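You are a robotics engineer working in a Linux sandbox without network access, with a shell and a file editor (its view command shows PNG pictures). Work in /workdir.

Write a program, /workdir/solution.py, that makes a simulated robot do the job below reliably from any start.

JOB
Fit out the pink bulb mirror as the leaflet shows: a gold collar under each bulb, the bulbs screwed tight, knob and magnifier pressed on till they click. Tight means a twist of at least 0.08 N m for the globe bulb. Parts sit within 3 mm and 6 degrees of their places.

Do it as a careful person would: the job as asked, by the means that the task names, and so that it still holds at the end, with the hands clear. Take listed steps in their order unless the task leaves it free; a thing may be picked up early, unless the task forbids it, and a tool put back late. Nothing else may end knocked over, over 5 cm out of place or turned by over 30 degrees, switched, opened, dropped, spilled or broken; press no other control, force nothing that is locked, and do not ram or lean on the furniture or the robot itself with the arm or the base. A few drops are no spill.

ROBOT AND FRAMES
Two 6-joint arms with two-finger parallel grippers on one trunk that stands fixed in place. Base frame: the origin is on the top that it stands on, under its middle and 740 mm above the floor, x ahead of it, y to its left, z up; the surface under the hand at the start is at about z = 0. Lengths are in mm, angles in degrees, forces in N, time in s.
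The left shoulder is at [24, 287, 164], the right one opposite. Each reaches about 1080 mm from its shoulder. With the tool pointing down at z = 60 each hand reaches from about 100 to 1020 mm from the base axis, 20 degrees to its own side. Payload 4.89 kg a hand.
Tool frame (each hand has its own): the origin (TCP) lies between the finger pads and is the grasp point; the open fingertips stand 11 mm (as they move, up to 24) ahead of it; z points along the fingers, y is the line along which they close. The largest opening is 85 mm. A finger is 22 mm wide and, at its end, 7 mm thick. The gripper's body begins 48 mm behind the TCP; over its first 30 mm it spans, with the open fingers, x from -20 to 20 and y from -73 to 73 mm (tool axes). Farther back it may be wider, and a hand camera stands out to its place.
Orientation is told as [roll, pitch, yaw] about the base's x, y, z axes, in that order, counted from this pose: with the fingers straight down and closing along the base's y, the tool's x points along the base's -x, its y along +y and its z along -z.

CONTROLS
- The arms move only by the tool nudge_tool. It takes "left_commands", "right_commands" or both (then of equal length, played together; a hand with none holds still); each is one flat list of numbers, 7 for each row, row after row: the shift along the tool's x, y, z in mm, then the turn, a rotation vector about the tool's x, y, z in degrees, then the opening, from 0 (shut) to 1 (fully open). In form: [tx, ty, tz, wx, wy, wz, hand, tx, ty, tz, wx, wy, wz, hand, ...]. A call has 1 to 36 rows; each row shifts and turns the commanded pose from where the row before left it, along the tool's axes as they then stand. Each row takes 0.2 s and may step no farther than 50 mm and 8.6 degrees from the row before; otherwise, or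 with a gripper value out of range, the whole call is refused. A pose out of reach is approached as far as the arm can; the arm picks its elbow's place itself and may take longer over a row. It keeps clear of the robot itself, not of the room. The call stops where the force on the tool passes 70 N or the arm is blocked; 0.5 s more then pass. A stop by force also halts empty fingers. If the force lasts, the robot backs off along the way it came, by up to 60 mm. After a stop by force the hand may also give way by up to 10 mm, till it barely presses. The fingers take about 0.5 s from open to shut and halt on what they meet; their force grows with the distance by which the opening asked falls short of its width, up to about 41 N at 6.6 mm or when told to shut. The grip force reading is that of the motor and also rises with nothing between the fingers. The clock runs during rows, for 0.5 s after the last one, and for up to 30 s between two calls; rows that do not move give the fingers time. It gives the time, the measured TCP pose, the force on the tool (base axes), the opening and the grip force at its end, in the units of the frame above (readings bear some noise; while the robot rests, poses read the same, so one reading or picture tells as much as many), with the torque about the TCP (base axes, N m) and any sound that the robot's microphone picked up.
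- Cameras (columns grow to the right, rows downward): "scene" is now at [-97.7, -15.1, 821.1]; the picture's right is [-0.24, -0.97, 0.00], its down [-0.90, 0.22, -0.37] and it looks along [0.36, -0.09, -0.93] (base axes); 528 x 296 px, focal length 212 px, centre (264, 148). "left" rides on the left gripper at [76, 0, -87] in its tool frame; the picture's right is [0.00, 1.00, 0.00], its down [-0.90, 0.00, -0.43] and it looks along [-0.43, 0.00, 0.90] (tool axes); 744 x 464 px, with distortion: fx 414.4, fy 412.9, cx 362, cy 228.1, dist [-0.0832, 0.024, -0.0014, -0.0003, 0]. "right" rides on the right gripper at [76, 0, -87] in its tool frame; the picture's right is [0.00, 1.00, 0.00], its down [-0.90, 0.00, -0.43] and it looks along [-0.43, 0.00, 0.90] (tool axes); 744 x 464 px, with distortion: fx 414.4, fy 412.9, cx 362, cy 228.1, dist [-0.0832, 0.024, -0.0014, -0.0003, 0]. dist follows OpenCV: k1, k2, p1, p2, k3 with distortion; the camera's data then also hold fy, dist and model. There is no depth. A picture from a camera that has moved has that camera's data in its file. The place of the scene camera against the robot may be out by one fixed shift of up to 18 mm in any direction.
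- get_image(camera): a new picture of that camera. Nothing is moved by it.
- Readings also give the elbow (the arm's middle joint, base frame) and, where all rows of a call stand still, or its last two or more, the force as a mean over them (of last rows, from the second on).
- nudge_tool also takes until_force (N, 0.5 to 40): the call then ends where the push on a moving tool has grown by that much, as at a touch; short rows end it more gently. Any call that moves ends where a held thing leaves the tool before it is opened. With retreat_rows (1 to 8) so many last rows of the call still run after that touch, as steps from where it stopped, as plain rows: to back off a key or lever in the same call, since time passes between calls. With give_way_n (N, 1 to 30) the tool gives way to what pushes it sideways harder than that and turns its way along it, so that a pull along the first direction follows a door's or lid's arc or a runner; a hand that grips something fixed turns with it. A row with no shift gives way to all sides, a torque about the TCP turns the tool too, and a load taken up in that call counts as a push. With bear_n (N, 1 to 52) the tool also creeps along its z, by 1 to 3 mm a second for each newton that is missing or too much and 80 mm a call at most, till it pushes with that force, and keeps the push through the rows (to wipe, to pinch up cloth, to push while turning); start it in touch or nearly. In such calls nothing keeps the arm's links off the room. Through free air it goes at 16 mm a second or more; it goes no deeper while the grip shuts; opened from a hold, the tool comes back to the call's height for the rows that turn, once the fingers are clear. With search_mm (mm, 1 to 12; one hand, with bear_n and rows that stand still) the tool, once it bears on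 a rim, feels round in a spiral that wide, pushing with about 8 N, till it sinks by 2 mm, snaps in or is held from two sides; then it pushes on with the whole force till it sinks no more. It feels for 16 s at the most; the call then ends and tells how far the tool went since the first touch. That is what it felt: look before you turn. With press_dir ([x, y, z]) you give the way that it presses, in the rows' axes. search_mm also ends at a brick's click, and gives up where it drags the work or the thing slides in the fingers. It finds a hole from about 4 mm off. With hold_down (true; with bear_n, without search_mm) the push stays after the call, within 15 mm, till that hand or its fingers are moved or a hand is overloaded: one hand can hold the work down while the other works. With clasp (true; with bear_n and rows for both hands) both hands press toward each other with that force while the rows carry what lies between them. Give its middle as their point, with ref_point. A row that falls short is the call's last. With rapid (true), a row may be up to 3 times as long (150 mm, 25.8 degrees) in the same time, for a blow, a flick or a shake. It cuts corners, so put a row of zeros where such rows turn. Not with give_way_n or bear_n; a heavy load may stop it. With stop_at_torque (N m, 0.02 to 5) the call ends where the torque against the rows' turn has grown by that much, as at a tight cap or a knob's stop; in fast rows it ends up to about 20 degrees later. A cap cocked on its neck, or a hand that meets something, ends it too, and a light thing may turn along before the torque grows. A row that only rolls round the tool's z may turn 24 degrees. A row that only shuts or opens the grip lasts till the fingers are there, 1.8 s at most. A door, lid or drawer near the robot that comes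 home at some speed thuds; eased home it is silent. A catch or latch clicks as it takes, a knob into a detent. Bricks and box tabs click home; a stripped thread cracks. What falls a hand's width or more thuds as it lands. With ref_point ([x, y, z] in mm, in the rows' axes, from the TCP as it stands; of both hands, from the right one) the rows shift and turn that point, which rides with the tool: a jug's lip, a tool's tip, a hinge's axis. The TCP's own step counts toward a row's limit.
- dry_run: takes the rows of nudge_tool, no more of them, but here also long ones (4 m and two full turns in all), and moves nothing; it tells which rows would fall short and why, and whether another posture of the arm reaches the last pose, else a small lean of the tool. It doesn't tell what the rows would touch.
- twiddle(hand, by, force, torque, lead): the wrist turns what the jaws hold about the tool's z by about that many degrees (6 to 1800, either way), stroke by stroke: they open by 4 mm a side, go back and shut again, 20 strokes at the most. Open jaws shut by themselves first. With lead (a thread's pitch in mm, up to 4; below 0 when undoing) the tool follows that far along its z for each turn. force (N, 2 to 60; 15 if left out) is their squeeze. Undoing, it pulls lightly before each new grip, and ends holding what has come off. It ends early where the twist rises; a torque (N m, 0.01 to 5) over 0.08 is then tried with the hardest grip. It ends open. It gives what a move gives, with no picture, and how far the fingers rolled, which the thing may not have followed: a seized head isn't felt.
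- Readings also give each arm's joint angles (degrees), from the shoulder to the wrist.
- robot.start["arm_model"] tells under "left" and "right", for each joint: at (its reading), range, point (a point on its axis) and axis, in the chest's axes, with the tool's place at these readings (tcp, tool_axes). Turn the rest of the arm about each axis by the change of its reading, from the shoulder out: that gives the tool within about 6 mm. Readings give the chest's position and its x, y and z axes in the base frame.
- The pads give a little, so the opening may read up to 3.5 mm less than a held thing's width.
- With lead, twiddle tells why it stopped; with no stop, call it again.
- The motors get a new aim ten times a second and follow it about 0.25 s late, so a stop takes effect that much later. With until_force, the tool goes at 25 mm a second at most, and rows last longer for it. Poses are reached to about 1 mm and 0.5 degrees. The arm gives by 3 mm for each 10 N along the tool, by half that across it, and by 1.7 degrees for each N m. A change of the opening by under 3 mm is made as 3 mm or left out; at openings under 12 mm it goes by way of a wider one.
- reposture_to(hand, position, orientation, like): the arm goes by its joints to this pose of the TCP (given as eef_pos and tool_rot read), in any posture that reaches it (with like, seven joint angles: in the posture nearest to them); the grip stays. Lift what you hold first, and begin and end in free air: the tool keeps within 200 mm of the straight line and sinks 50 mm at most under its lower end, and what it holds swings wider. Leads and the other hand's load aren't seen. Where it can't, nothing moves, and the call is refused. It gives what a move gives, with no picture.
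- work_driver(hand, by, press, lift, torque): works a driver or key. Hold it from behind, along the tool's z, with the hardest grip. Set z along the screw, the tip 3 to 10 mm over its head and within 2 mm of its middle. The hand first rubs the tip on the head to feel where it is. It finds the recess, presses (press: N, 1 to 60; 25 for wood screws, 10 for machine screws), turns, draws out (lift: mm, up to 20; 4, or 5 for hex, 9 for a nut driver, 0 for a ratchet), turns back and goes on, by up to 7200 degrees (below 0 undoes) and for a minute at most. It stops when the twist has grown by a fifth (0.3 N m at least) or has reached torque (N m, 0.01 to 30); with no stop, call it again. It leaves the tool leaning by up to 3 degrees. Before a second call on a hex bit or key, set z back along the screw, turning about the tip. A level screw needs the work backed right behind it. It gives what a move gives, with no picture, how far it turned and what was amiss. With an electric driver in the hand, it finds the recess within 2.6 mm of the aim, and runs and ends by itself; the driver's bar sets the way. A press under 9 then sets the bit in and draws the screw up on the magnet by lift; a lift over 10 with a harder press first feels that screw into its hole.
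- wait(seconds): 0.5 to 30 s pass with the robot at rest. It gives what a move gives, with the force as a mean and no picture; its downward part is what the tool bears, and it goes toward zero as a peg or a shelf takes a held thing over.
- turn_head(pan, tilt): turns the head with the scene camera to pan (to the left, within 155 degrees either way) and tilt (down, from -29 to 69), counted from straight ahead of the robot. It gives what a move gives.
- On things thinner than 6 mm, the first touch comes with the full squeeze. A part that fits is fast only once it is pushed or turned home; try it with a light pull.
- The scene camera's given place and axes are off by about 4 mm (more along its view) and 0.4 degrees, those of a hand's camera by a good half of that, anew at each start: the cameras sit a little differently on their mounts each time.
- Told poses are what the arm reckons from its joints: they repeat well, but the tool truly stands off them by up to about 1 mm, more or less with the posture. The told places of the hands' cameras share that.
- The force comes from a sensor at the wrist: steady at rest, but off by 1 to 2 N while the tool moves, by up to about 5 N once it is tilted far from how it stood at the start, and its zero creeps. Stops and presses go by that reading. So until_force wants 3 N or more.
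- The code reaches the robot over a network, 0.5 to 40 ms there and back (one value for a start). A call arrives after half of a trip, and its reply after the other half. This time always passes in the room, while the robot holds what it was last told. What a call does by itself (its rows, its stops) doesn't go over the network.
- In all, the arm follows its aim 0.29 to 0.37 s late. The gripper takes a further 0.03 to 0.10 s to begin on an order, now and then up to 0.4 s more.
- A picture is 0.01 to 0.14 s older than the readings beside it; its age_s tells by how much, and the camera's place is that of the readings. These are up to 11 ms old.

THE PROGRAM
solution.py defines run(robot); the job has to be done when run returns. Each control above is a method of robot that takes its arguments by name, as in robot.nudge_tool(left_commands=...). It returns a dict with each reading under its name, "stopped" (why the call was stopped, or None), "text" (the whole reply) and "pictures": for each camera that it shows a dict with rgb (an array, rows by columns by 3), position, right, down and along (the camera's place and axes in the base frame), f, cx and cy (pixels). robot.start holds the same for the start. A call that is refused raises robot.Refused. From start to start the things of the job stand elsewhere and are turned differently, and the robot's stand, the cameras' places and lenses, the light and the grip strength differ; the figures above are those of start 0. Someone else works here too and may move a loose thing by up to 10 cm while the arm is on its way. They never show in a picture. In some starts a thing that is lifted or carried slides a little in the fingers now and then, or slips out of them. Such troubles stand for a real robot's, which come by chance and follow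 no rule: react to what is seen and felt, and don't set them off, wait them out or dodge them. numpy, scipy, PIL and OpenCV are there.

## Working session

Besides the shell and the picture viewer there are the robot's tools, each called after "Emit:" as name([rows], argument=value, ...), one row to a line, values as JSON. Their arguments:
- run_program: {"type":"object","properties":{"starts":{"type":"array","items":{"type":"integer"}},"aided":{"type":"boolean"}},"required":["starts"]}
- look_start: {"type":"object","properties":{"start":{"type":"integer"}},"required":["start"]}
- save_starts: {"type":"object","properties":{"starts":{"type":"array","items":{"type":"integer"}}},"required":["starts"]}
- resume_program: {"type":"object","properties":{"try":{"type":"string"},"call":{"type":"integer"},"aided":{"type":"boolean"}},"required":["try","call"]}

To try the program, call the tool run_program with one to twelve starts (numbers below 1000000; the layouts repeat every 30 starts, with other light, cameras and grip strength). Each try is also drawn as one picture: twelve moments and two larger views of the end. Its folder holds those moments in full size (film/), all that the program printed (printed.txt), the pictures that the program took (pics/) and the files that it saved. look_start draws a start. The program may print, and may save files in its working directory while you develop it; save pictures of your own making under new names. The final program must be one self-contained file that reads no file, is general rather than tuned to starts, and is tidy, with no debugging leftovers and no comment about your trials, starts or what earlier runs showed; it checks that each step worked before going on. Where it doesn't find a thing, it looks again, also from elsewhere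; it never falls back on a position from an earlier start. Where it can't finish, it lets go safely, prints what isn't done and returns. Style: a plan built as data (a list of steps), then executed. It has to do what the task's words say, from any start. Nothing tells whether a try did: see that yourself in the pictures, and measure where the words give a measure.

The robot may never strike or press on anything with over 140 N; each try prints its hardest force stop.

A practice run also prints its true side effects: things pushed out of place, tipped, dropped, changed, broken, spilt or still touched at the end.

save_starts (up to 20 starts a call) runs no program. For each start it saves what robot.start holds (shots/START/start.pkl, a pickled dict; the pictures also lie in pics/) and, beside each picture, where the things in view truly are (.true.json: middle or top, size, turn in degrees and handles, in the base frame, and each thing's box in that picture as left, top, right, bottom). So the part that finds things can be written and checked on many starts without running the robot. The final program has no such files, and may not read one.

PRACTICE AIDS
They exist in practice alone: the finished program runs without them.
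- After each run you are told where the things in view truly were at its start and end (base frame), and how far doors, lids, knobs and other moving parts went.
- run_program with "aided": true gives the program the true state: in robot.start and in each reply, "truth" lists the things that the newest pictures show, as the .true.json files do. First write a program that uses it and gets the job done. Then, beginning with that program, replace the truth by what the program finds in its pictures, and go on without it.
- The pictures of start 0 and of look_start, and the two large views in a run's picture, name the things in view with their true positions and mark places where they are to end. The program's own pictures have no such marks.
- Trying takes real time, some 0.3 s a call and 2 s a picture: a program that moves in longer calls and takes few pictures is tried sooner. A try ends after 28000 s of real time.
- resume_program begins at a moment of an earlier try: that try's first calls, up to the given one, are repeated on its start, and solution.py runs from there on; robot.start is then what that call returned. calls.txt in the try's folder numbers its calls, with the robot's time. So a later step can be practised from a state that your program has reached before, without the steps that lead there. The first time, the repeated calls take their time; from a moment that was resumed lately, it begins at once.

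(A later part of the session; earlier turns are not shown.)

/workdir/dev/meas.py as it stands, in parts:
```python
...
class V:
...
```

View /workdir/view/a.png

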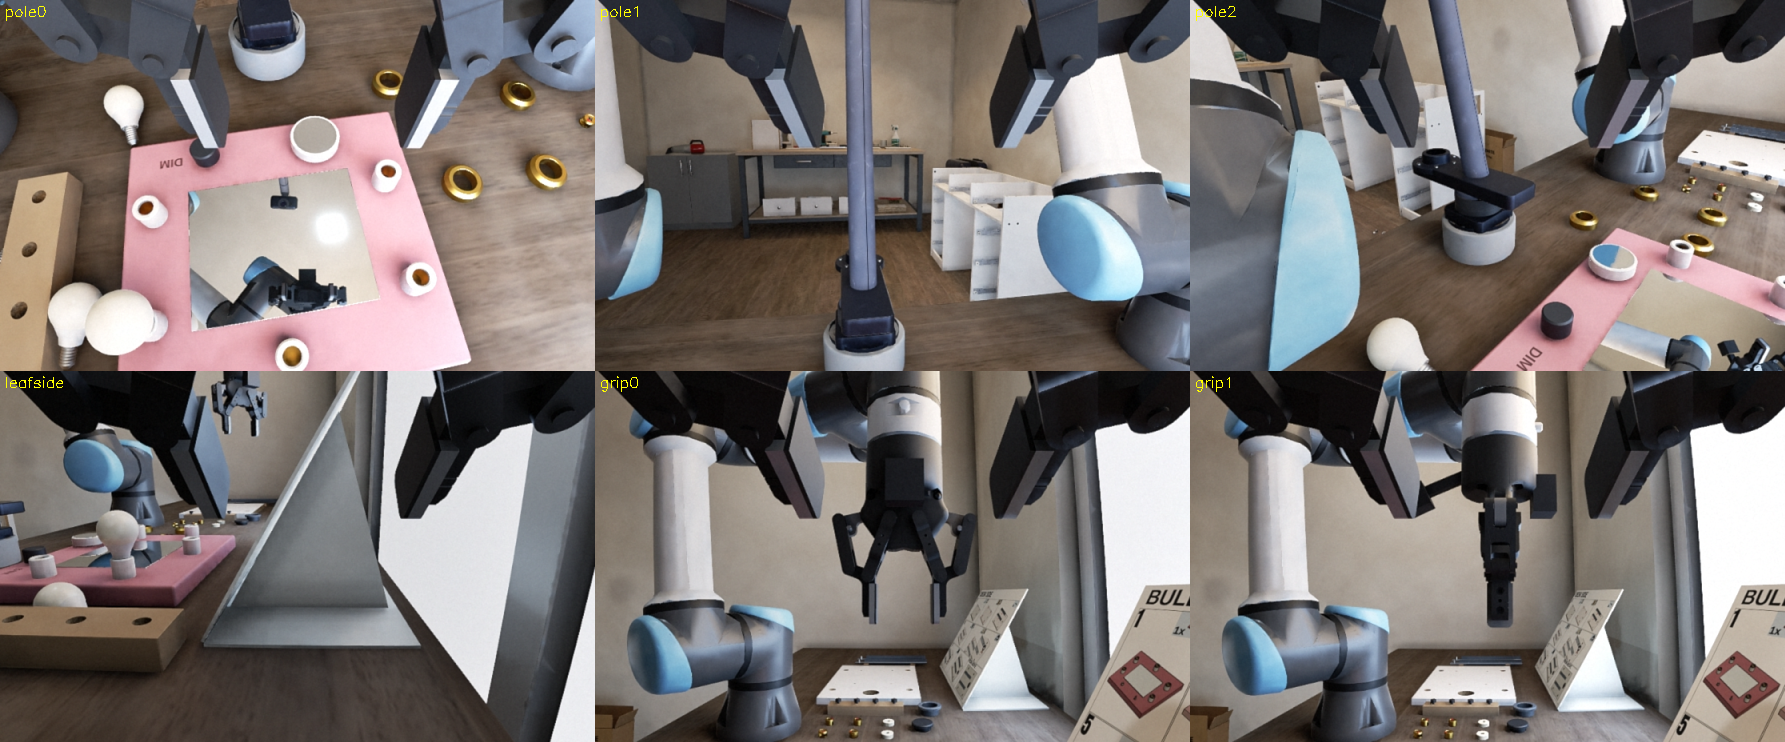

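View /workdir/view/b.png

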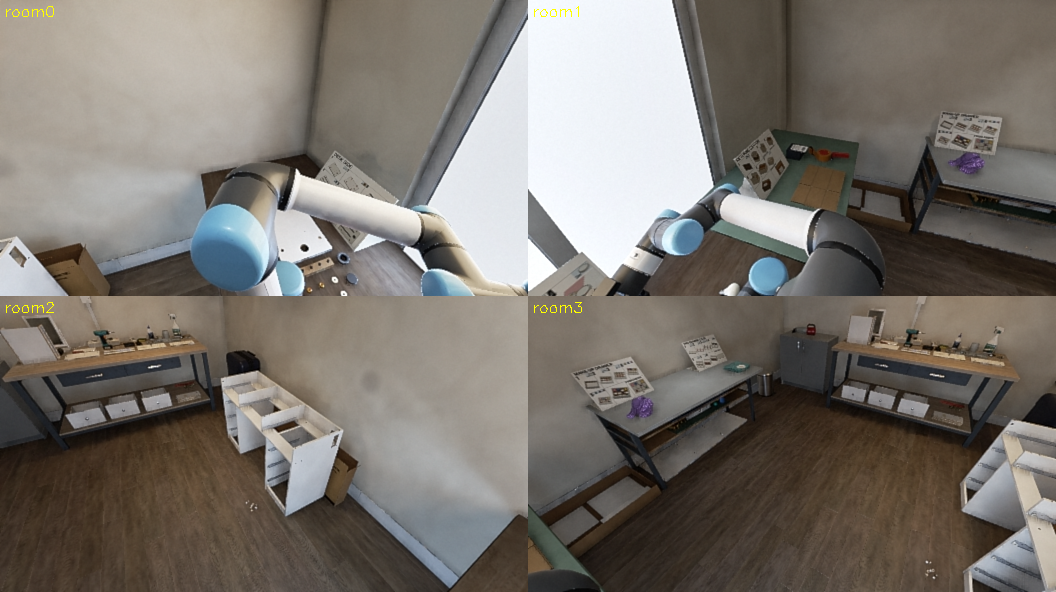

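```bash
cd /workdir
cd dev; cat > m5.py <<'E'
from meas import *
np.set_printoptions(suppress=True,precision=1)
cr=np.array([2.51,-0.56,2.66,-0.25,0.13,-0.01]); R='../runs/009_start0/'
vs={n:V(R+n+'.pkl',cr) for n in('pole0','pole1','pole2','leafside','grip0','grip1')}
def ray(v,mx,my,ox,oy):
    u=743-(mx-ox)/.8; w=463-(my-oy)/.8
    K=np.array([[v.p['f'],0,v.p['cx']],[0,v.p['fy'],v.p['cy']],[0,0,1]]); q=cv2.undistortPoints(np.array([[[u,w]]]),K,np.array(v.p['dist'])).ravel()
    return v.R@np.r_[q,1]
def hit(v,d,ax,val): return v.c+d*(val-v.c[ax])/d[ax]
v=vs['pole2']
for n,p in dict(tipTop=(1535,184),tipTop2=(1519,196),back=(1414,163),polebot=(1472,176),polemid=(1440,5),footfront=(1480,265),foottop=(1515,230)).items():
    d=ray(v,*p,1190,0); print(n,[hit(v,d,1,y) for y in(-20,0,20)])
v=vs['leafside']
for n,p in dict(front=(203,646),back=(420,649),up=(345,375)).items(): print(n,hit(v,ray(v,*p,0,371),1,-258))
v=vs['grip0']; print(v.r['left_eef_pos'])
for n,p in dict(tip=(863,622),pad=(862,590),piv=(843,570),drv=(833,515),body=(868,490),cam1=(885,458),cam2=(885,500),ft=(874,410)).items(): print(n,hit(v,ray(v,*p,595,371),1,100)-[330,100,250])
v=vs['grip1']
for n,p in dict(tip=(1487,626),box1=(1556,476),box2=(1556,517),cam=(1420,515),body=(1463,490),knob=(1543,426),kn=(1480,540)).items(): print(n,hit(v,ray(v,*p,1190,371),1,100)-[330,100,250])
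E
python3 m5.py
```

```text
tipTop [array([100.2, -20. , 128.6]), array([ 87.4,   0. , 118.3]), array([ 74.6,  20. , 108. ])]
tipTop2 [array([ 80.4, -20. , 108.6]), array([66.2,  0. , 96.8]), array([51.9, 20. , 85. ])]
back [array([-106.6,  -20. ,  103.3]), array([-134.9,    0. ,   91.1]), array([-163.2,   20. ,   78.9])]
polebot [array([  9.5, -20. , 113.6]), array([-10.1,   0. , 102.2]), array([-29.7,  20. ,  90.7])]
polemid [array([-32.2, -20. , 303.6]), array([-55. ,   0. , 306.5]), array([-77.7,  20. , 309.3])]
footfront [array([ 19.6, -20. , -14.9]), array([  0.8,   0. , -35.9]), array([-18.1,  20. , -56.9])]
foottop [array([ 76.5, -20. ,  63.5]), array([61.9,  0. , 48.3]), array([47.3, 20. , 33.2])]
front [ 468.6 -258.     1.7]
back [ 658.  -258.    -0.4]
up [ 586.  -258.   217.3]
[329.6, 99.8, 249.8]
tip [-37.   -0.  -18.8]
pad [-38.1  -0.   11.3]
piv [-56.5  -0.   30.4]
drv [-67.2  -0.   84.3]
body [-33.2  -0.  109.3]
cam1 [-16.7  -0.  142.5]
cam2 [-16.5  -0.   99.1]
ft [-28.2  -0.  194.9]
tip [ -9.6   0.  -22.5]
box1 [ 58.6   0.  123.6]
box2 [57.5  0.  81.9]
cam [-75.    0.   84.4]
body [-33.2   0.  109.4]
knob [ 47.1   0.  177. ]
kn [-16.3   0.   59.4]
```

```bash
cd /workdir
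mkdir -p src; cat > src/a_geo.py <<'E'
"""Fit out the pink bulb mirror: collars, dimmer knob, magnifier and bulbs, in the leaflet's order.

One arm works at a time while the other is stowed. Everything is found with the hand cameras, by
fitting the parts' known shapes to the edges in the pictures. Lengths are in mm, angles in degrees.
"""
from dataclasses import dataclass

import cv2
import numpy as np
from scipy.spatial.transform import Rotation

# ------------------------------------------------------------------------------------------------
# Poses: 4 x 4 matrices, singly or in stacks
# ------------------------------------------------------------------------------------------------

X, Y, Z = np.eye(3)
DOWN = np.diag([-1.0, 1, -1, 1])
MIRRORED = np.diag([1.0, -1, 1, 1])


def shift(offset):
    offset = np.asarray(offset, float)
    pose = np.broadcast_to(np.eye(4), offset.shape[:-1] + (4, 4)).copy()
    pose[..., :3, 3] = offset
    return pose


def turn(axis, angle=1.0):
    vector = np.asarray(angle, float)[..., None] * axis
    pose = shift(np.zeros(vector.shape))
    matrices = Rotation.from_rotvec(vector.reshape(-1, 3), degrees=True).as_matrix()
    pose[..., :3, :3] = matrices.reshape(vector.shape + (3,))
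    return pose


def turn_vector(pose):
    return Rotation.from_matrix(pose[..., :3, :3]).as_rotvec(degrees=True)


def turn_onto(source, target):
    """The least turn that takes one unit vector onto another."""
    axis = np.cross(source, target)
    if length(axis) < 1e-9:
        axis = square_to(source)
    return turn(unit(axis), angle_between(source, target))


def inverse(pose):
    return np.linalg.inv(pose)


def origin(pose):
    return pose[..., :3, 3]


def axis_of(pose):
    return pose[..., :3, 2]


def rotate(pose, vectors):
    return np.asarray(vectors, float) @ np.swapaxes(pose[..., :3, :3], -1, -2)


def place(pose, points):
    points = np.asarray(points, float)
    return rotate(pose, points) + (origin(pose)[..., None, :] if points.ndim > 1 else origin(pose))


def length(vectors):
    return np.sqrt(np.einsum("...i,...i", vectors, vectors))


def unit(vectors):
    vectors = np.asarray(vectors, float)
    return vectors / np.maximum(length(vectors), 1e-9)[..., None]


def square_to(vector):
    return unit(np.cross(vector, X if abs(vector[0]) < 0.9 else Y))


def angle_between(first, second):
    return np.degrees(np.arccos(np.clip(np.einsum("...i,...i", first, second), -1, 1)))


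def wrapped(angle):
    return (angle + 180) % 360 - 180


def circle(count):
    angles = np.linspace(0, 2 * np.pi, count, endpoint=False)
    return np.stack([np.cos(angles), np.sin(angles), 0 * angles], -1)


def grid(*values):
    """Every combination of the values, as one flat array for each of them."""
    return [column.ravel().astype(float) for column in np.meshgrid(*values, indexing="ij")]


def straight(start, goal, step):
    """Poses along the straight way from start (left out) to goal."""
    way, twist = origin(goal) - origin(start), turn_vector(inverse(start) @ goal)
    count = max(1, int(np.ceil(max(length(way) / step, length(twist) / 8))))
    shares = np.arange(1, count + 1) / count
    return shift(shares[:, None] * way) @ start @ turn(twist, shares)


# ------------------------------------------------------------------------------------------------
# Obstacles: each gives the distance of points from it, below zero inside
# ------------------------------------------------------------------------------------------------

def box(pose, low, high):
    back, middle, half = inverse(pose), np.add(high, low) / 2, np.subtract(high, low) / 2

    def distance(points):
        beyond = np.abs(place(back, points) - middle) - half
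        return length(np.maximum(beyond, 0)) + np.minimum(beyond.max(-1), 0)
    return distance


def drum(pose, radius, bottom, top):
    back = inverse(pose)

    def distance(points):
        local = place(back, points)
        out = length(local[..., :2]) - radius
        over = np.abs(local[..., 2] - (top + bottom) / 2) - (top - bottom) / 2
        return np.hypot(np.maximum(out, 0), np.maximum(over, 0)) + np.minimum(np.maximum(out, over), 0)
    return distance


def rod(start, end, radius):
    start, way = np.asarray(start, float), np.subtract(end, start)

    def distance(points):
        share = np.clip((points - start) @ way / max(way @ way, 1e-9), 0, 1)
        return length(points - start - share[..., None] * way) - radius
    return distance


def table(points):
    return points[..., 2]


def beads(start, end, radius, spacing=None):
    """A row of spheres (x, y, z, radius) from start to end."""
    count = int(np.ceil(length(np.subtract(end, start)) / (spacing or radius))) + 1
    return np.c_[np.linspace(start, end, count), np.full(count, radius)]


def moved(pose, spheres):
    centres = place(pose, spheres[:, :3])
    return np.concatenate([centres, np.broadcast_to(spheres[:, 3:], centres.shape[:-1] + (1,))], -1)


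def clearance(spheres, obstacles):
    """The least gap between each set of spheres and the obstacles."""
    gaps = np.full(spheres.shape[:-2], np.inf)
    for distance in obstacles:
        gaps = np.minimum(gaps, (distance(spheres[..., :3]) - spheres[..., 3]).min(-1))
    return gaps


E
cat > src/b_arm.py <<'E'
# ------------------------------------------------------------------------------------------------
# The robot's body. The left arm is the mirror image of the right one.
# ------------------------------------------------------------------------------------------------

SHOULDER = np.array([60, -420, 163.9])
UPPER_ARM, FOREARM, WRIST_ASIDE, WRIST_AHEAD, TOOL_REACH = 425, 392, 134, 100, 242
JOINT_LOW = np.array([-166, -90, 8, -60, 20, -171])
JOINT_HIGH = np.array([166, 105, 161, 265, 160, 171])
STOWED = np.array([-160, -10, 90, 80, 90, 0.0])
READY = np.array([15, -22, 108, 86, 90, 0.0])
FULL_OPENING = 85.0
CAMERA = np.array([76, 0, -87.0])
LINK_MARGIN = 8
OTHER = {"left": "right", "right": "left"}

LINKS = [
    beads((0, 0, -150), (0, 0, 20), 64),
    np.r_[beads((0, 38, 0), (0, 158, 0), 60), beads((0, 138, 50), (0, 138, 400), 52)],
    np.r_[beads((0, 27, 0), (0, 147, 0), 56), beads((0, 7, 50), (0, 7, 390), 40)],
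    np.r_[beads((0, -13, 0), (0, 127, 0), 41), beads((-20, 134, 0), (80, 134, 0), 41)],
    beads((0, 0, 20), (0, 0, -110), 41),
]
GRIPPER_BODY = np.array([(0, 0, -128, 40), (0, 0, -104, 40), (0, 0, -84, 30), (-44, 0, -103, 28),
                         (82, 0, -98, 22), (55, 0, -108, 13), (0, 48, -70, 27), (0, -48, -70, 27)], float)
HEAD_POLE = [drum(np.eye(4), 48, 0, 88), box(np.eye(4), (-115, -24, 80), (80, 24, 110)),
             rod((-10, 0, 100), (-150, 0, 760), 24), rod((-150, 0, 840), (-90, 0, 840), 90)]


def fingertip(opening):
    """How far the fingertips stand ahead of the TCP: they advance as they shut."""
    return np.sqrt(57.15 ** 2 - (opening / 2 - 4.9) ** 2) - 32.4


def finger(opening):
    """Spheres over the surface of the finger on the tool's +y side."""
    side, tip = opening / 2, fingertip(opening)
    rows = [beads((x, side + y, tip), (x, side + y, tip - 36), 0, 6) for x in (-11, 0, 11) for y in (0, 7.5)]
    for x in (-7, 7):
        rows += [beads((x, side + 10, tip - 7), (x, side + 17, tip - 36), 0, 6),
                 beads((x, side + 10, tip - 42), (x, side + 25, tip - 51), 8),
                 beads((x, side + 26, tip - 59), (60, 0, 0) * Y + (x, 61, -84), 8)]
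    return np.concatenate(rows)


def gripper(opening):
    """Spheres that make up the gripper, in the tool's frame."""
    one = finger(opening)
    return np.r_[one, one * (1, -1, 1, 1), GRIPPER_BODY + (0, 0, 0, 3)]


def as_right(hand, pose):
    return pose if hand == "right" else MIRRORED @ pose @ MIRRORED


def chain(joints):
    """The poses of the right arm's links, and last of its tool."""
    q = np.moveaxis(np.asarray(joints, float), -1, 0)
    poses = [shift(SHOULDER) @ turn(Z, q[0])]
    for step in (turn(Y, q[1]), shift(UPPER_ARM * Z) @ turn(Y, q[2]), shift(FOREARM * Z) @ turn(Y, -q[3]),
                 shift((WRIST_AHEAD, WRIST_ASIDE, 0)) @ turn(X, 90 - q[4]),
                 shift(-TOOL_REACH * Z) @ DOWN @ turn(Z, q[5])):
        poses.append(poses[-1] @ step)
    return poses


def tool_at(hand, joints):
    return as_right(hand, chain(joints)[-1])


def joints_for(hand, tools):
    """Joint angles for a stack of tool poses, elbow up; NaN where a pose is out of reach."""
    tools = as_right(hand, tools)
    along = axis_of(tools)
    wrist = origin(tools) - TOOL_REACH * along - SHOULDER
    radius = length(wrist[:, :2])
    with np.errstate(invalid="ignore", divide="ignore"):
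        pan = np.arctan2(wrist[:, 1], wrist[:, 0]) - np.arcsin(WRIST_ASIDE / radius)
        ahead = np.stack([np.cos(pan), np.sin(pan), 0 * pan], -1)
        aside = np.cross(Z, ahead)
        link = unit(np.cross(along, aside))
        inner = wrist - WRIST_AHEAD * link
        out, up = (inner * ahead).sum(1), inner[:, 2]
        elbow = np.arccos((out ** 2 + up ** 2 - UPPER_ARM ** 2 - FOREARM ** 2) / (2 * UPPER_ARM * FOREARM))
        lift = np.arctan2(out, up) - np.arctan2(FOREARM * np.sin(elbow), UPPER_ARM + FOREARM * np.cos(elbow))
        dip = np.arctan2(-link[:, 2], (link * ahead).sum(1))
        swing = np.arccos((along * aside).sum(1))
        roll = np.arctan2((link * tools[:, :3, 1]).sum(1), -(link * tools[:, :3, 0]).sum(1))
        joints = np.degrees(np.stack([pan, lift, elbow, lift + elbow - dip, swing, roll], -1))
        reached = (joints >= JOINT_LOW).all(1) & (joints <= JOINT_HIGH).all(1) & (radius > WRIST_ASIDE + 25)
    joints[~reached] = np.nan
    return joints


def link_spheres(hand, joints):
    spheres = np.concatenate([moved(pose, link) for pose, link in zip(chain(joints), LINKS)], -2)
    return spheres if hand == "right" else spheres * (1, -1, 1, 1)


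def self_clearance(joints):
    """The gap between the outer end of an arm and its own inner links."""
    poses = chain(joints)
    links = [moved(pose, link) for pose, link in zip(poses, LINKS)]
    body = moved(poses[-1], np.r_[GRIPPER_BODY, [(0, 35, -10, 30), (0, -35, -10, 30)]])
    gaps = []
    for outer, inner in ((links[3:] + [body], links[:2]), ([links[4], body], links[2:3])):
        first, second = np.concatenate(outer, -2)[:, :, None], np.concatenate(inner, -2)[:, None]
        gaps.append((length(first[..., :3] - second[..., :3]) - first[..., 3] - second[..., 3]).min((1, 2)))
    return np.minimum(*gaps)


def fixed_obstacles(hand):
    """What the working arm always has around it: table, head pole and the other arm's base."""
    base = shift(SHOULDER * (1, 1 if hand == "left" else -1, 0))
    return [table, drum(base, 76, 0, 25), drum(base, 64, 0, 245)] + HEAD_POLE


E
sed -i 's/(60, 0, 0) \* Y + (x, 61, -84)/(x, 61, -84)/' src/b_arm.py
cat > /tmp/t.py <<'E'
exec(open('src/a_geo.py').read()+open('src/b_arm.py').read())
import pickle,time
np.set_printoptions(suppress=True,precision=1)
for s in (0,1,5):
    d=pickle.load(open(f'shots/{s}/start.pkl','rb'))
    for h in('left','right'):
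        q=np.delete(d[h+'_joint angles'],2); T=tool_at(h,q); print(origin(T),d[h+'_eef_pos'],q,joints_for(h,T[None]))
q=np.random.uniform(JOINT_LOW,JOINT_HIGH,(2000,6)); t=time.time(); q2=joints_for('left',tool_at('left',q)); print(time.time()-t,np.isnan(q2[:,0]).mean(),(np.abs(q2-q).max(1)<1e-3).mean())
print(origin(tool_at('right',READY)),origin(tool_at('right',STOWED)),len(gripper(50)),sum(map(len,LINKS)),self_clearance(np.array([READY,STOWED])))
r=pickle.load(open('runs/009_start0/grip0.pkl','rb'))
E
python3 /tmp/t.py
```

```text
[540.  150.7 314.7] [540.5, 150.9, 314.6] [15.2  5.8 88.6 94.4 90.  15.2] [[15.2  5.8 88.6 94.4 90.  15.2]]
[ 565.5 -307.1  255.8] [565.2, -307.0, 255.5] [ -2.4   2.5 100.9 103.5  90.   -2.4] [[ -2.4   2.5 100.9 103.5  90.   -2.4]]
[512.3 231.5 304.8] [512.2, 231.1, 304.3] [ 6.7 -2.5 98.6 96.1 89.9  6.7] [[ 6.7 -2.5 98.6 96.1 89.9  6.7]]
[ 543.  -275.9  256.7] [542.8, -275.9, 256.5] [  1.2   0.6 102.7 103.3  90.    1.2] [[  1.2   0.6 102.7 103.3  90.    1.2]]
[630.5 257.9 250.3] [630.7, 257.7, 250.9] [  2.8  13.   89.6 102.5  90.    2.8] [[  2.8  13.   89.6 102.5  90.    2.8]]
[ 533.3 -302.4  298.3] [533.4, -302.1, 299.0] [-2.  -2.6 99.6 96.8 90.  -2. ] [[-2.  -2.6 99.6 96.8 90.  -2. ]]
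0.00703740119934082 0.2915 0.61
[ 345.8 -204.7  343.3] [-281.6 -686.9  408.5] 160 43 [82.4 82.3]
```

```bash
cd /workdir; ls; cat src/a_geo.py
```

```text
dev
pics
runs
shots
solution.py
src
start0
view
"""Fit out the pink bulb mirror: collars, dimmer knob, magnifier and bulbs, in the leaflet's order.

One arm works at a time while the other is stowed. Everything is found with the hand cameras, by
fitting the parts' known shapes to the edges in the pictures. Lengths are in mm, angles in degrees.
"""
from dataclasses import dataclass

import cv2
import numpy as np
from scipy.spatial.transform import Rotation

# ------------------------------------------------------------------------------------------------
# Poses: 4 x 4 matrices, singly or in stacks
# ------------------------------------------------------------------------------------------------

X, Y, Z = np.eye(3)
DOWN = np.diag([-1.0, 1, -1, 1])
MIRRORED = np.diag([1.0, -1, 1, 1])


def shift(offset):
    offset = np.asarray(offset, float)
    pose = np.broadcast_to(np.eye(4), offset.shape[:-1] + (4, 4)).copy()
    pose[..., :3, 3] = offset
    return pose


def turn(axis, angle=1.0):
    vector = np.asarray(angle, float)[..., None] * axis
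    pose = shift(np.zeros(vector.shape))
    matrices = Rotation.from_rotvec(vector.reshape(-1, 3), degrees=True).as_matrix()
    pose[..., :3, :3] = matrices.reshape(vector.shape + (3,))
    return pose


def turn_vector(pose):
    return Rotation.from_matrix(pose[..., :3, :3]).as_rotvec(degrees=True)


def turn_onto(source, target):
    """The least turn that takes one unit vector onto another."""
    axis = np.cross(source, target)
    if length(axis) < 1e-9:
        axis = square_to(source)
    return turn(unit(axis), angle_between(source, target))


def inverse(pose):
    return np.linalg.inv(pose)


def origin(pose):
    return pose[..., :3, 3]


def axis_of(pose):
    return pose[..., :3, 2]


def rotate(pose, vectors):
    return np.asarray(vectors, float) @ np.swapaxes(pose[..., :3, :3], -1, -2)


def place(pose, points):
    points = np.asarray(points, float)
    return rotate(pose, points) + (origin(pose)[..., None, :] if points.ndim > 1 else origin(pose))


def length(vectors):
    return np.sqrt(np.einsum("...i,...i", vectors, vectors))


def unit(vectors):
    vectors = np.asarray(vectors, float)
    return vectors / np.maximum(length(vectors), 1e-9)[..., None]


def square_to(vector):
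    return unit(np.cross(vector, X if abs(vector[0]) < 0.9 else Y))


def angle_between(first, second):
    return np.degrees(np.arccos(np.clip(np.einsum("...i,...i", first, second), -1, 1)))


def wrapped(angle):
    return (angle + 180) % 360 - 180


def circle(count):
    angles = np.linspace(0, 2 * np.pi, count, endpoint=False)
    return np.stack([np.cos(angles), np.sin(angles), 0 * angles], -1)


def grid(*values):
    """Every combination of the values, as one flat array for each of them."""
    return [column.ravel().astype(float) for column in np.meshgrid(*values, indexing="ij")]


def straight(start, goal, step):
    """Poses along the straight way from start (left out) to goal."""
    way, twist = origin(goal) - origin(start), turn_vector(inverse(start) @ goal)
    count = max(1, int(np.ceil(max(length(way) / step, length(twist) / 8))))
    shares = np.arange(1, count + 1) / count
    return shift(shares[:, None] * way) @ start @ turn(twist, shares)


# ------------------------------------------------------------------------------------------------
# Obstacles: each gives the distance of points from it, below zero inside
# ------------------------------------------------------------------------------------------------

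def box(pose, low, high):
    back, middle, half = inverse(pose), np.add(high, low) / 2, np.subtract(high, low) / 2

    def distance(points):
        beyond = np.abs(place(back, points) - middle) - half
        return length(np.maximum(beyond, 0)) + np.minimum(beyond.max(-1), 0)
    return distance


def drum(pose, radius, bottom, top):
    back = inverse(pose)

    def distance(points):
        local = place(back, points)
        out = length(local[..., :2]) - radius
        over = np.abs(local[..., 2] - (top + bottom) / 2) - (top - bottom) / 2
        return np.hypot(np.maximum(out, 0), np.maximum(over, 0)) + np.minimum(np.maximum(out, over), 0)
    return distance


def rod(start, end, radius):
    start, way = np.asarray(start, float), np.subtract(end, start)

    def distance(points):
        share = np.clip((points - start) @ way / max(way @ way, 1e-9), 0, 1)
        return length(points - start - share[..., None] * way) - radius
    return distance


def table(points):
    return points[..., 2]


def beads(start, end, radius, spacing=None):
    """A row of spheres (x, y, z, radius) from start to end."""
    count = int(np.ceil(length(np.subtract(end, start)) / (spacing or radius))) + 1
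    return np.c_[np.linspace(start, end, count), np.full(count, radius)]


def moved(pose, spheres):
    centres = place(pose, spheres[:, :3])
    return np.concatenate([centres, np.broadcast_to(spheres[:, 3:], centres.shape[:-1] + (1,))], -1)


def clearance(spheres, obstacles):
    """The least gap between each set of spheres and the obstacles."""
    gaps = np.full(spheres.shape[:-2], np.inf)
    for distance in obstacles:
        gaps = np.minimum(gaps, (distance(spheres[..., :3]) - spheres[..., 3]).min(-1))
    return gaps
```

```bash
cd /workdir; cat src/b_arm.py; cat dev/base.py; cat dev/meas.py; cat dev/tile.py
```

```text
# ------------------------------------------------------------------------------------------------
# The robot's body. The left arm is the mirror image of the right one.
# ------------------------------------------------------------------------------------------------

SHOULDER = np.array([60, -420, 163.9])
UPPER_ARM, FOREARM, WRIST_ASIDE, WRIST_AHEAD, TOOL_REACH = 425, 392, 134, 100, 242
JOINT_LOW = np.array([-166, -90, 8, -60, 20, -171])
JOINT_HIGH = np.array([166, 105, 161, 265, 160, 171])
STOWED = np.array([-160, -10, 90, 80, 90, 0.0])
READY = np.array([15, -22, 108, 86, 90, 0.0])
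FULL_OPENING = 85.0
CAMERA = np.array([76, 0, -87.0])
LINK_MARGIN = 8
OTHER = {"left": "right", "right": "left"}

LINKS = [
    beads((0, 0, -150), (0, 0, 20), 64),
    np.r_[beads((0, 38, 0), (0, 158, 0), 60), beads((0, 138, 50), (0, 138, 400), 52)],
    np.r_[beads((0, 27, 0), (0, 147, 0), 56), beads((0, 7, 50), (0, 7, 390), 40)],
    np.r_[beads((0, -13, 0), (0, 127, 0), 41), beads((-20, 134, 0), (80, 134, 0), 41)],
    beads((0, 0, 20), (0, 0, -110), 41),
]
GRIPPER_BODY = np.array([(0, 0, -128, 40), (0, 0, -104, 40), (0, 0, -84, 30), (-44, 0, -103, 28),
                         (82, 0, -98, 22), (55, 0, -108, 13), (0, 48, -70, 27), (0, -48, -70, 27)], float)
HEAD_POLE = [drum(np.eye(4), 48, 0, 88), box(np.eye(4), (-115, -24, 80), (80, 24, 110)),
             rod((-10, 0, 100), (-150, 0, 760), 24), rod((-150, 0, 840), (-90, 0, 840), 90)]


def fingertip(opening):
    """How far the fingertips stand ahead of the TCP: they advance as they shut."""
    return np.sqrt(57.15 ** 2 - (opening / 2 - 4.9) ** 2) - 32.4


def finger(opening):
    """Spheres over the surface of the finger on the tool's +y side."""
    side, tip = opening / 2, fingertip(opening)
    rows = [beads((x, side + y, tip), (x, side + y, tip - 36), 0, 6) for x in (-11, 0, 11) for y in (0, 7.5)]
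    for x in (-7, 7):
        rows += [beads((x, side + 10, tip - 7), (x, side + 17, tip - 36), 0, 6),
                 beads((x, side + 10, tip - 42), (x, side + 25, tip - 51), 8),
                 beads((x, side + 26, tip - 59), (x, 61, -84), 8)]
    return np.concatenate(rows)


def gripper(opening):
    """Spheres that make up the gripper, in the tool's frame."""
    one = finger(opening)
    return np.r_[one, one * (1, -1, 1, 1), GRIPPER_BODY + (0, 0, 0, 3)]


def as_right(hand, pose):
    return pose if hand == "right" else MIRRORED @ pose @ MIRRORED


def chain(joints):
    """The poses of the right arm's links, and last of its tool."""
    q = np.moveaxis(np.asarray(joints, float), -1, 0)
    poses = [shift(SHOULDER) @ turn(Z, q[0])]
    for step in (turn(Y, q[1]), shift(UPPER_ARM * Z) @ turn(Y, q[2]), shift(FOREARM * Z) @ turn(Y, -q[3]),
                 shift((WRIST_AHEAD, WRIST_ASIDE, 0)) @ turn(X, 90 - q[4]),
                 shift(-TOOL_REACH * Z) @ DOWN @ turn(Z, q[5])):
        poses.append(poses[-1] @ step)
    return poses


def tool_at(hand, joints):
    return as_right(hand, chain(joints)[-1])


def joints_for(hand, tools):
    """Joint angles for a stack of tool poses, elbow up; NaN where a pose is out of reach."""
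    tools = as_right(hand, tools)
    along = axis_of(tools)
    wrist = origin(tools) - TOOL_REACH * along - SHOULDER
    radius = length(wrist[:, :2])
    with np.errstate(invalid="ignore", divide="ignore"):
        pan = np.arctan2(wrist[:, 1], wrist[:, 0]) - np.arcsin(WRIST_ASIDE / radius)
        ahead = np.stack([np.cos(pan), np.sin(pan), 0 * pan], -1)
        aside = np.cross(Z, ahead)
        link = unit(np.cross(along, aside))
        inner = wrist - WRIST_AHEAD * link
        out, up = (inner * ahead).sum(1), inner[:, 2]
        elbow = np.arccos((out ** 2 + up ** 2 - UPPER_ARM ** 2 - FOREARM ** 2) / (2 * UPPER_ARM * FOREARM))
        lift = np.arctan2(out, up) - np.arctan2(FOREARM * np.sin(elbow), UPPER_ARM + FOREARM * np.cos(elbow))
        dip = np.arctan2(-link[:, 2], (link * ahead).sum(1))
        swing = np.arccos((along * aside).sum(1))
        roll = np.arctan2((link * tools[:, :3, 1]).sum(1), -(link * tools[:, :3, 0]).sum(1))
        joints = np.degrees(np.stack([pan, lift, elbow, lift + elbow - dip, swing, roll], -1))
        reached = (joints >= JOINT_LOW).all(1) & (joints <= JOINT_HIGH).all(1) & (radius > WRIST_ASIDE + 25)
    joints[~reached] = np.nan
    return joints


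def link_spheres(hand, joints):
    spheres = np.concatenate([moved(pose, link) for pose, link in zip(chain(joints), LINKS)], -2)
    return spheres if hand == "right" else spheres * (1, -1, 1, 1)


def self_clearance(joints):
    """The gap between the outer end of an arm and its own inner links."""
    poses = chain(joints)
    links = [moved(pose, link) for pose, link in zip(poses, LINKS)]
    body = moved(poses[-1], np.r_[GRIPPER_BODY, [(0, 35, -10, 30), (0, -35, -10, 30)]])
    gaps = []
    for outer, inner in ((links[3:] + [body], links[:2]), ([links[4], body], links[2:3])):
        first, second = np.concatenate(outer, -2)[:, :, None], np.concatenate(inner, -2)[:, None]
        gaps.append((length(first[..., :3] - second[..., :3]) - first[..., 3] - second[..., 3]).min((1, 2)))
    return np.minimum(*gaps)


def fixed_obstacles(hand):
    """What the working arm always has around it: table, head pole and the other arm's base."""
    base = shift(SHOULDER * (1, 1 if hand == "left" else -1, 0))
    return [table, drum(base, 76, 0, 25), drum(base, 64, 0, 245)] + HEAD_POLE


import time, pickle
import numpy as np, cv2
from scipy.spatial.transform import Rotation as Rot
R0=np.diag([-1.,1,-1])
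def rpy(r,p,y): return Rot.from_euler('xyz',[r,p,y],degrees=True).as_matrix()@R0
def rv(v): return Rot.from_rotvec(np.radians(v)).as_matrix()
class Dev:
    def __init__(s,robot):
        s.robot=robot; s.r=robot.start; s.op={h:min(1,s.r[h+'_opening']/85) for h in('left','right')}; s.log=[]
    def pose(s,h): return np.array(s.r[h+'_eef_pos'],float),rpy(*s.r[h+'_tool_rot'])
    def rows(s,h,p,R,op=None,step=45,ang=8,frm=None):
        p0,Ra=frm or s.pose(h); p=np.array(p,float)
        if op is None: op=s.op[h]
        w=Rot.from_matrix(Ra.T@R).as_rotvec(degrees=True)
        n=max(1,int(np.ceil(max(np.linalg.norm(p-p0)/step,np.linalg.norm(w)/ang))))
        out=[]
        for i in range(n):
            Ri=Ra@rv(w*i/n)
            out.append([*(Ri.T@(p-p0)/n),*(w/n),op])
        return out
    def send(s,h,rows,quiet=False,**kw):
        for i in range(0,len(rows),36):
            t=time.time()
            s.r=s.robot.nudge_tool(**{h+'_commands':[float(x) for r in rows[i:i+36] for x in r]},**kw)
            s.op[h]=rows[-1][6]
            if not quiet: s.show(h,f'{time.time()-t:.1f}s')
            if s.r['stopped']: break
        return s.r
    def show(s,h,tag=''):
        r=s.r
        print(tag,h,'t',r['clock'],r[h+'_eef_pos'],r[h+'_tool_rot'],'F',r[h+'_contact_force'],'T',r[h+'_wrist_torque'],'op',r[h+'_opening'],r[h+'_grip_force'],'stop',(r['stopped'] or '')[:70],{k:v for k,v in r.items() if not k.startswith(('left','right','chest','head','clock','text','stopped','pictures','truth','arm_model'))},list(r.get('pictures',{})))
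    def go(s,h,p,R=None,op=None,step=45,ang=8,**kw):
        if R is None: R=s.pose(h)[1]
        return s.send(h,s.rows(h,p,R,op,step,ang),**kw)
    def grip(s,h,op): return s.send(h,[[0,0,0,0,0,0,op]])
    def pic(s,c,name=None):
        t=time.time(); r=s.robot.get_image(camera=c); r={**s.r,**r}; s.ri=r; print('pic',name,round(time.time()-t,1)); p=r['pictures'][c]
        if name:
            cv2.imwrite(name+'.png',p['rgb'][:,:,::-1]); pickle.dump(r,open(name+'.pkl','wb'))
        return p
    def cam(s,h,pos,R,**kw):
        return s.go(h,np.array(pos)-R@np.array([76,0,-87.]),R,**kw)
import pickle,numpy as np,cv2,sys
from scipy.optimize import least_squares
from scipy.spatial.transform import Rotation as Rot
class V:
    def __init__(s,f,cam=None):
        r=pickle.load(open(f,'rb')); p=list(r['pictures'].values())[0]; s.p=p; s.r=r
        s.rgb=p['rgb']; s.im=cv2.GaussianBlur(s.rgb.astype(np.float32),(0,0),0.7)
        s.c0=np.array(p['position']); s.R0=Rot.from_matrix(np.array([p['right'],p['down'],p['along']]).T).as_matrix()
        s.set(np.zeros(6) if cam is None else cam)
    def set(s,d):
        s.c=s.c0+s.R0@d[:3]; s.R=s.R0@Rot.from_rotvec(np.radians(d[3:6])).as_matrix()
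    def proj(s,P):
        q=(np.asarray(P,float)-s.c)@s.R; x=q[...,0]/q[...,2]; y=q[...,1]/q[...,2]; k1,k2,p1,p2,k3=s.p['dist']; r2=x*x+y*y
        g=1+k1*r2+k2*r2*r2
        return np.stack([s.p['f']*(x*g+2*p1*x*y+p2*(r2+2*x*x))+s.p['cx'],s.p['fy']*(y*g+p1*(r2+2*y*y)+2*p2*x*y)+s.p['cy']],-1)
    def edges(s,P,Q,rng):
        a=s.proj(P); t=s.proj(Q)-a; t/=np.linalg.norm(t,axis=1)[:,None]; n=np.c_[t[:,1],-t[:,0]]
        o=np.arange(-rng,rng+.01,.25); X=(a[:,None]+o[None,:,None]*n[:,None]).astype(np.float32)
        v=cv2.remap(s.im,X[...,0],X[...,1],cv2.INTER_LINEAR)
        g=np.linalg.norm(v[:,4:]-v[:,:-4],axis=2); o=o[2:-2]
        i=g.argmax(1); ok=(i>0)&(i<len(o)-1)&(g.max(1)>4)&(a[:,0]>6)&(a[:,0]<738)&(a[:,1]>6)&(a[:,1]<458)
        ok&=~((a[:,1]>275)&((a[:,0]<225)|(a[:,0]>490)))
        return a+o[i][:,None]*n,n,ok
    def rect(s,c,z,half,res):
        g=np.arange(-half,half,res); X,Y=np.meshgrid(c[0]+g,c[1]-g); u=s.proj(np.stack([X,Y,X*0+z],-1)).astype(np.float32)
        return cv2.remap(s.rgb,u[...,0],u[...,1],cv2.INTER_CUBIC)
def circ(x,y,z,r,a): return np.c_[x+r*np.cos(a),y+r*np.sin(a),np.full(len(a),z)]
import sys,cv2,numpy as np
# tile.py out cols scale [rot] files...
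out,cols,sc=sys.argv[1],int(sys.argv[2]),float(sys.argv[3]); fs=sys.argv[4:]
rot=fs[0]=='rot'
if rot: fs=fs[1:]
ims=[]
for f in fs:
    im=cv2.imread(f)
    if rot: im=im[::-1,::-1]
    im=cv2.resize(im,None,fx=sc,fy=sc,interpolation=cv2.INTER_CUBIC if sc>1 else cv2.INTER_AREA)
    cv2.putText(im,f.split('/')[-1][:-4],(4,16),0,0.5,(0,255,255),1); ims.append(im)
H=max(i.shape[0] for i in ims);W=max(i.shape[1] for i in ims)
ims=[cv2.copyMakeBorder(i,0,H-i.shape[0],0,W-i.shape[1],0) for i in ims]
while len(ims)%cols: ims.append(ims[0]*0)
cv2.imwrite(out,np.vstack([np.hstack(ims[i:i+cols]) for i in range(0,len(ims),cols)]))
```

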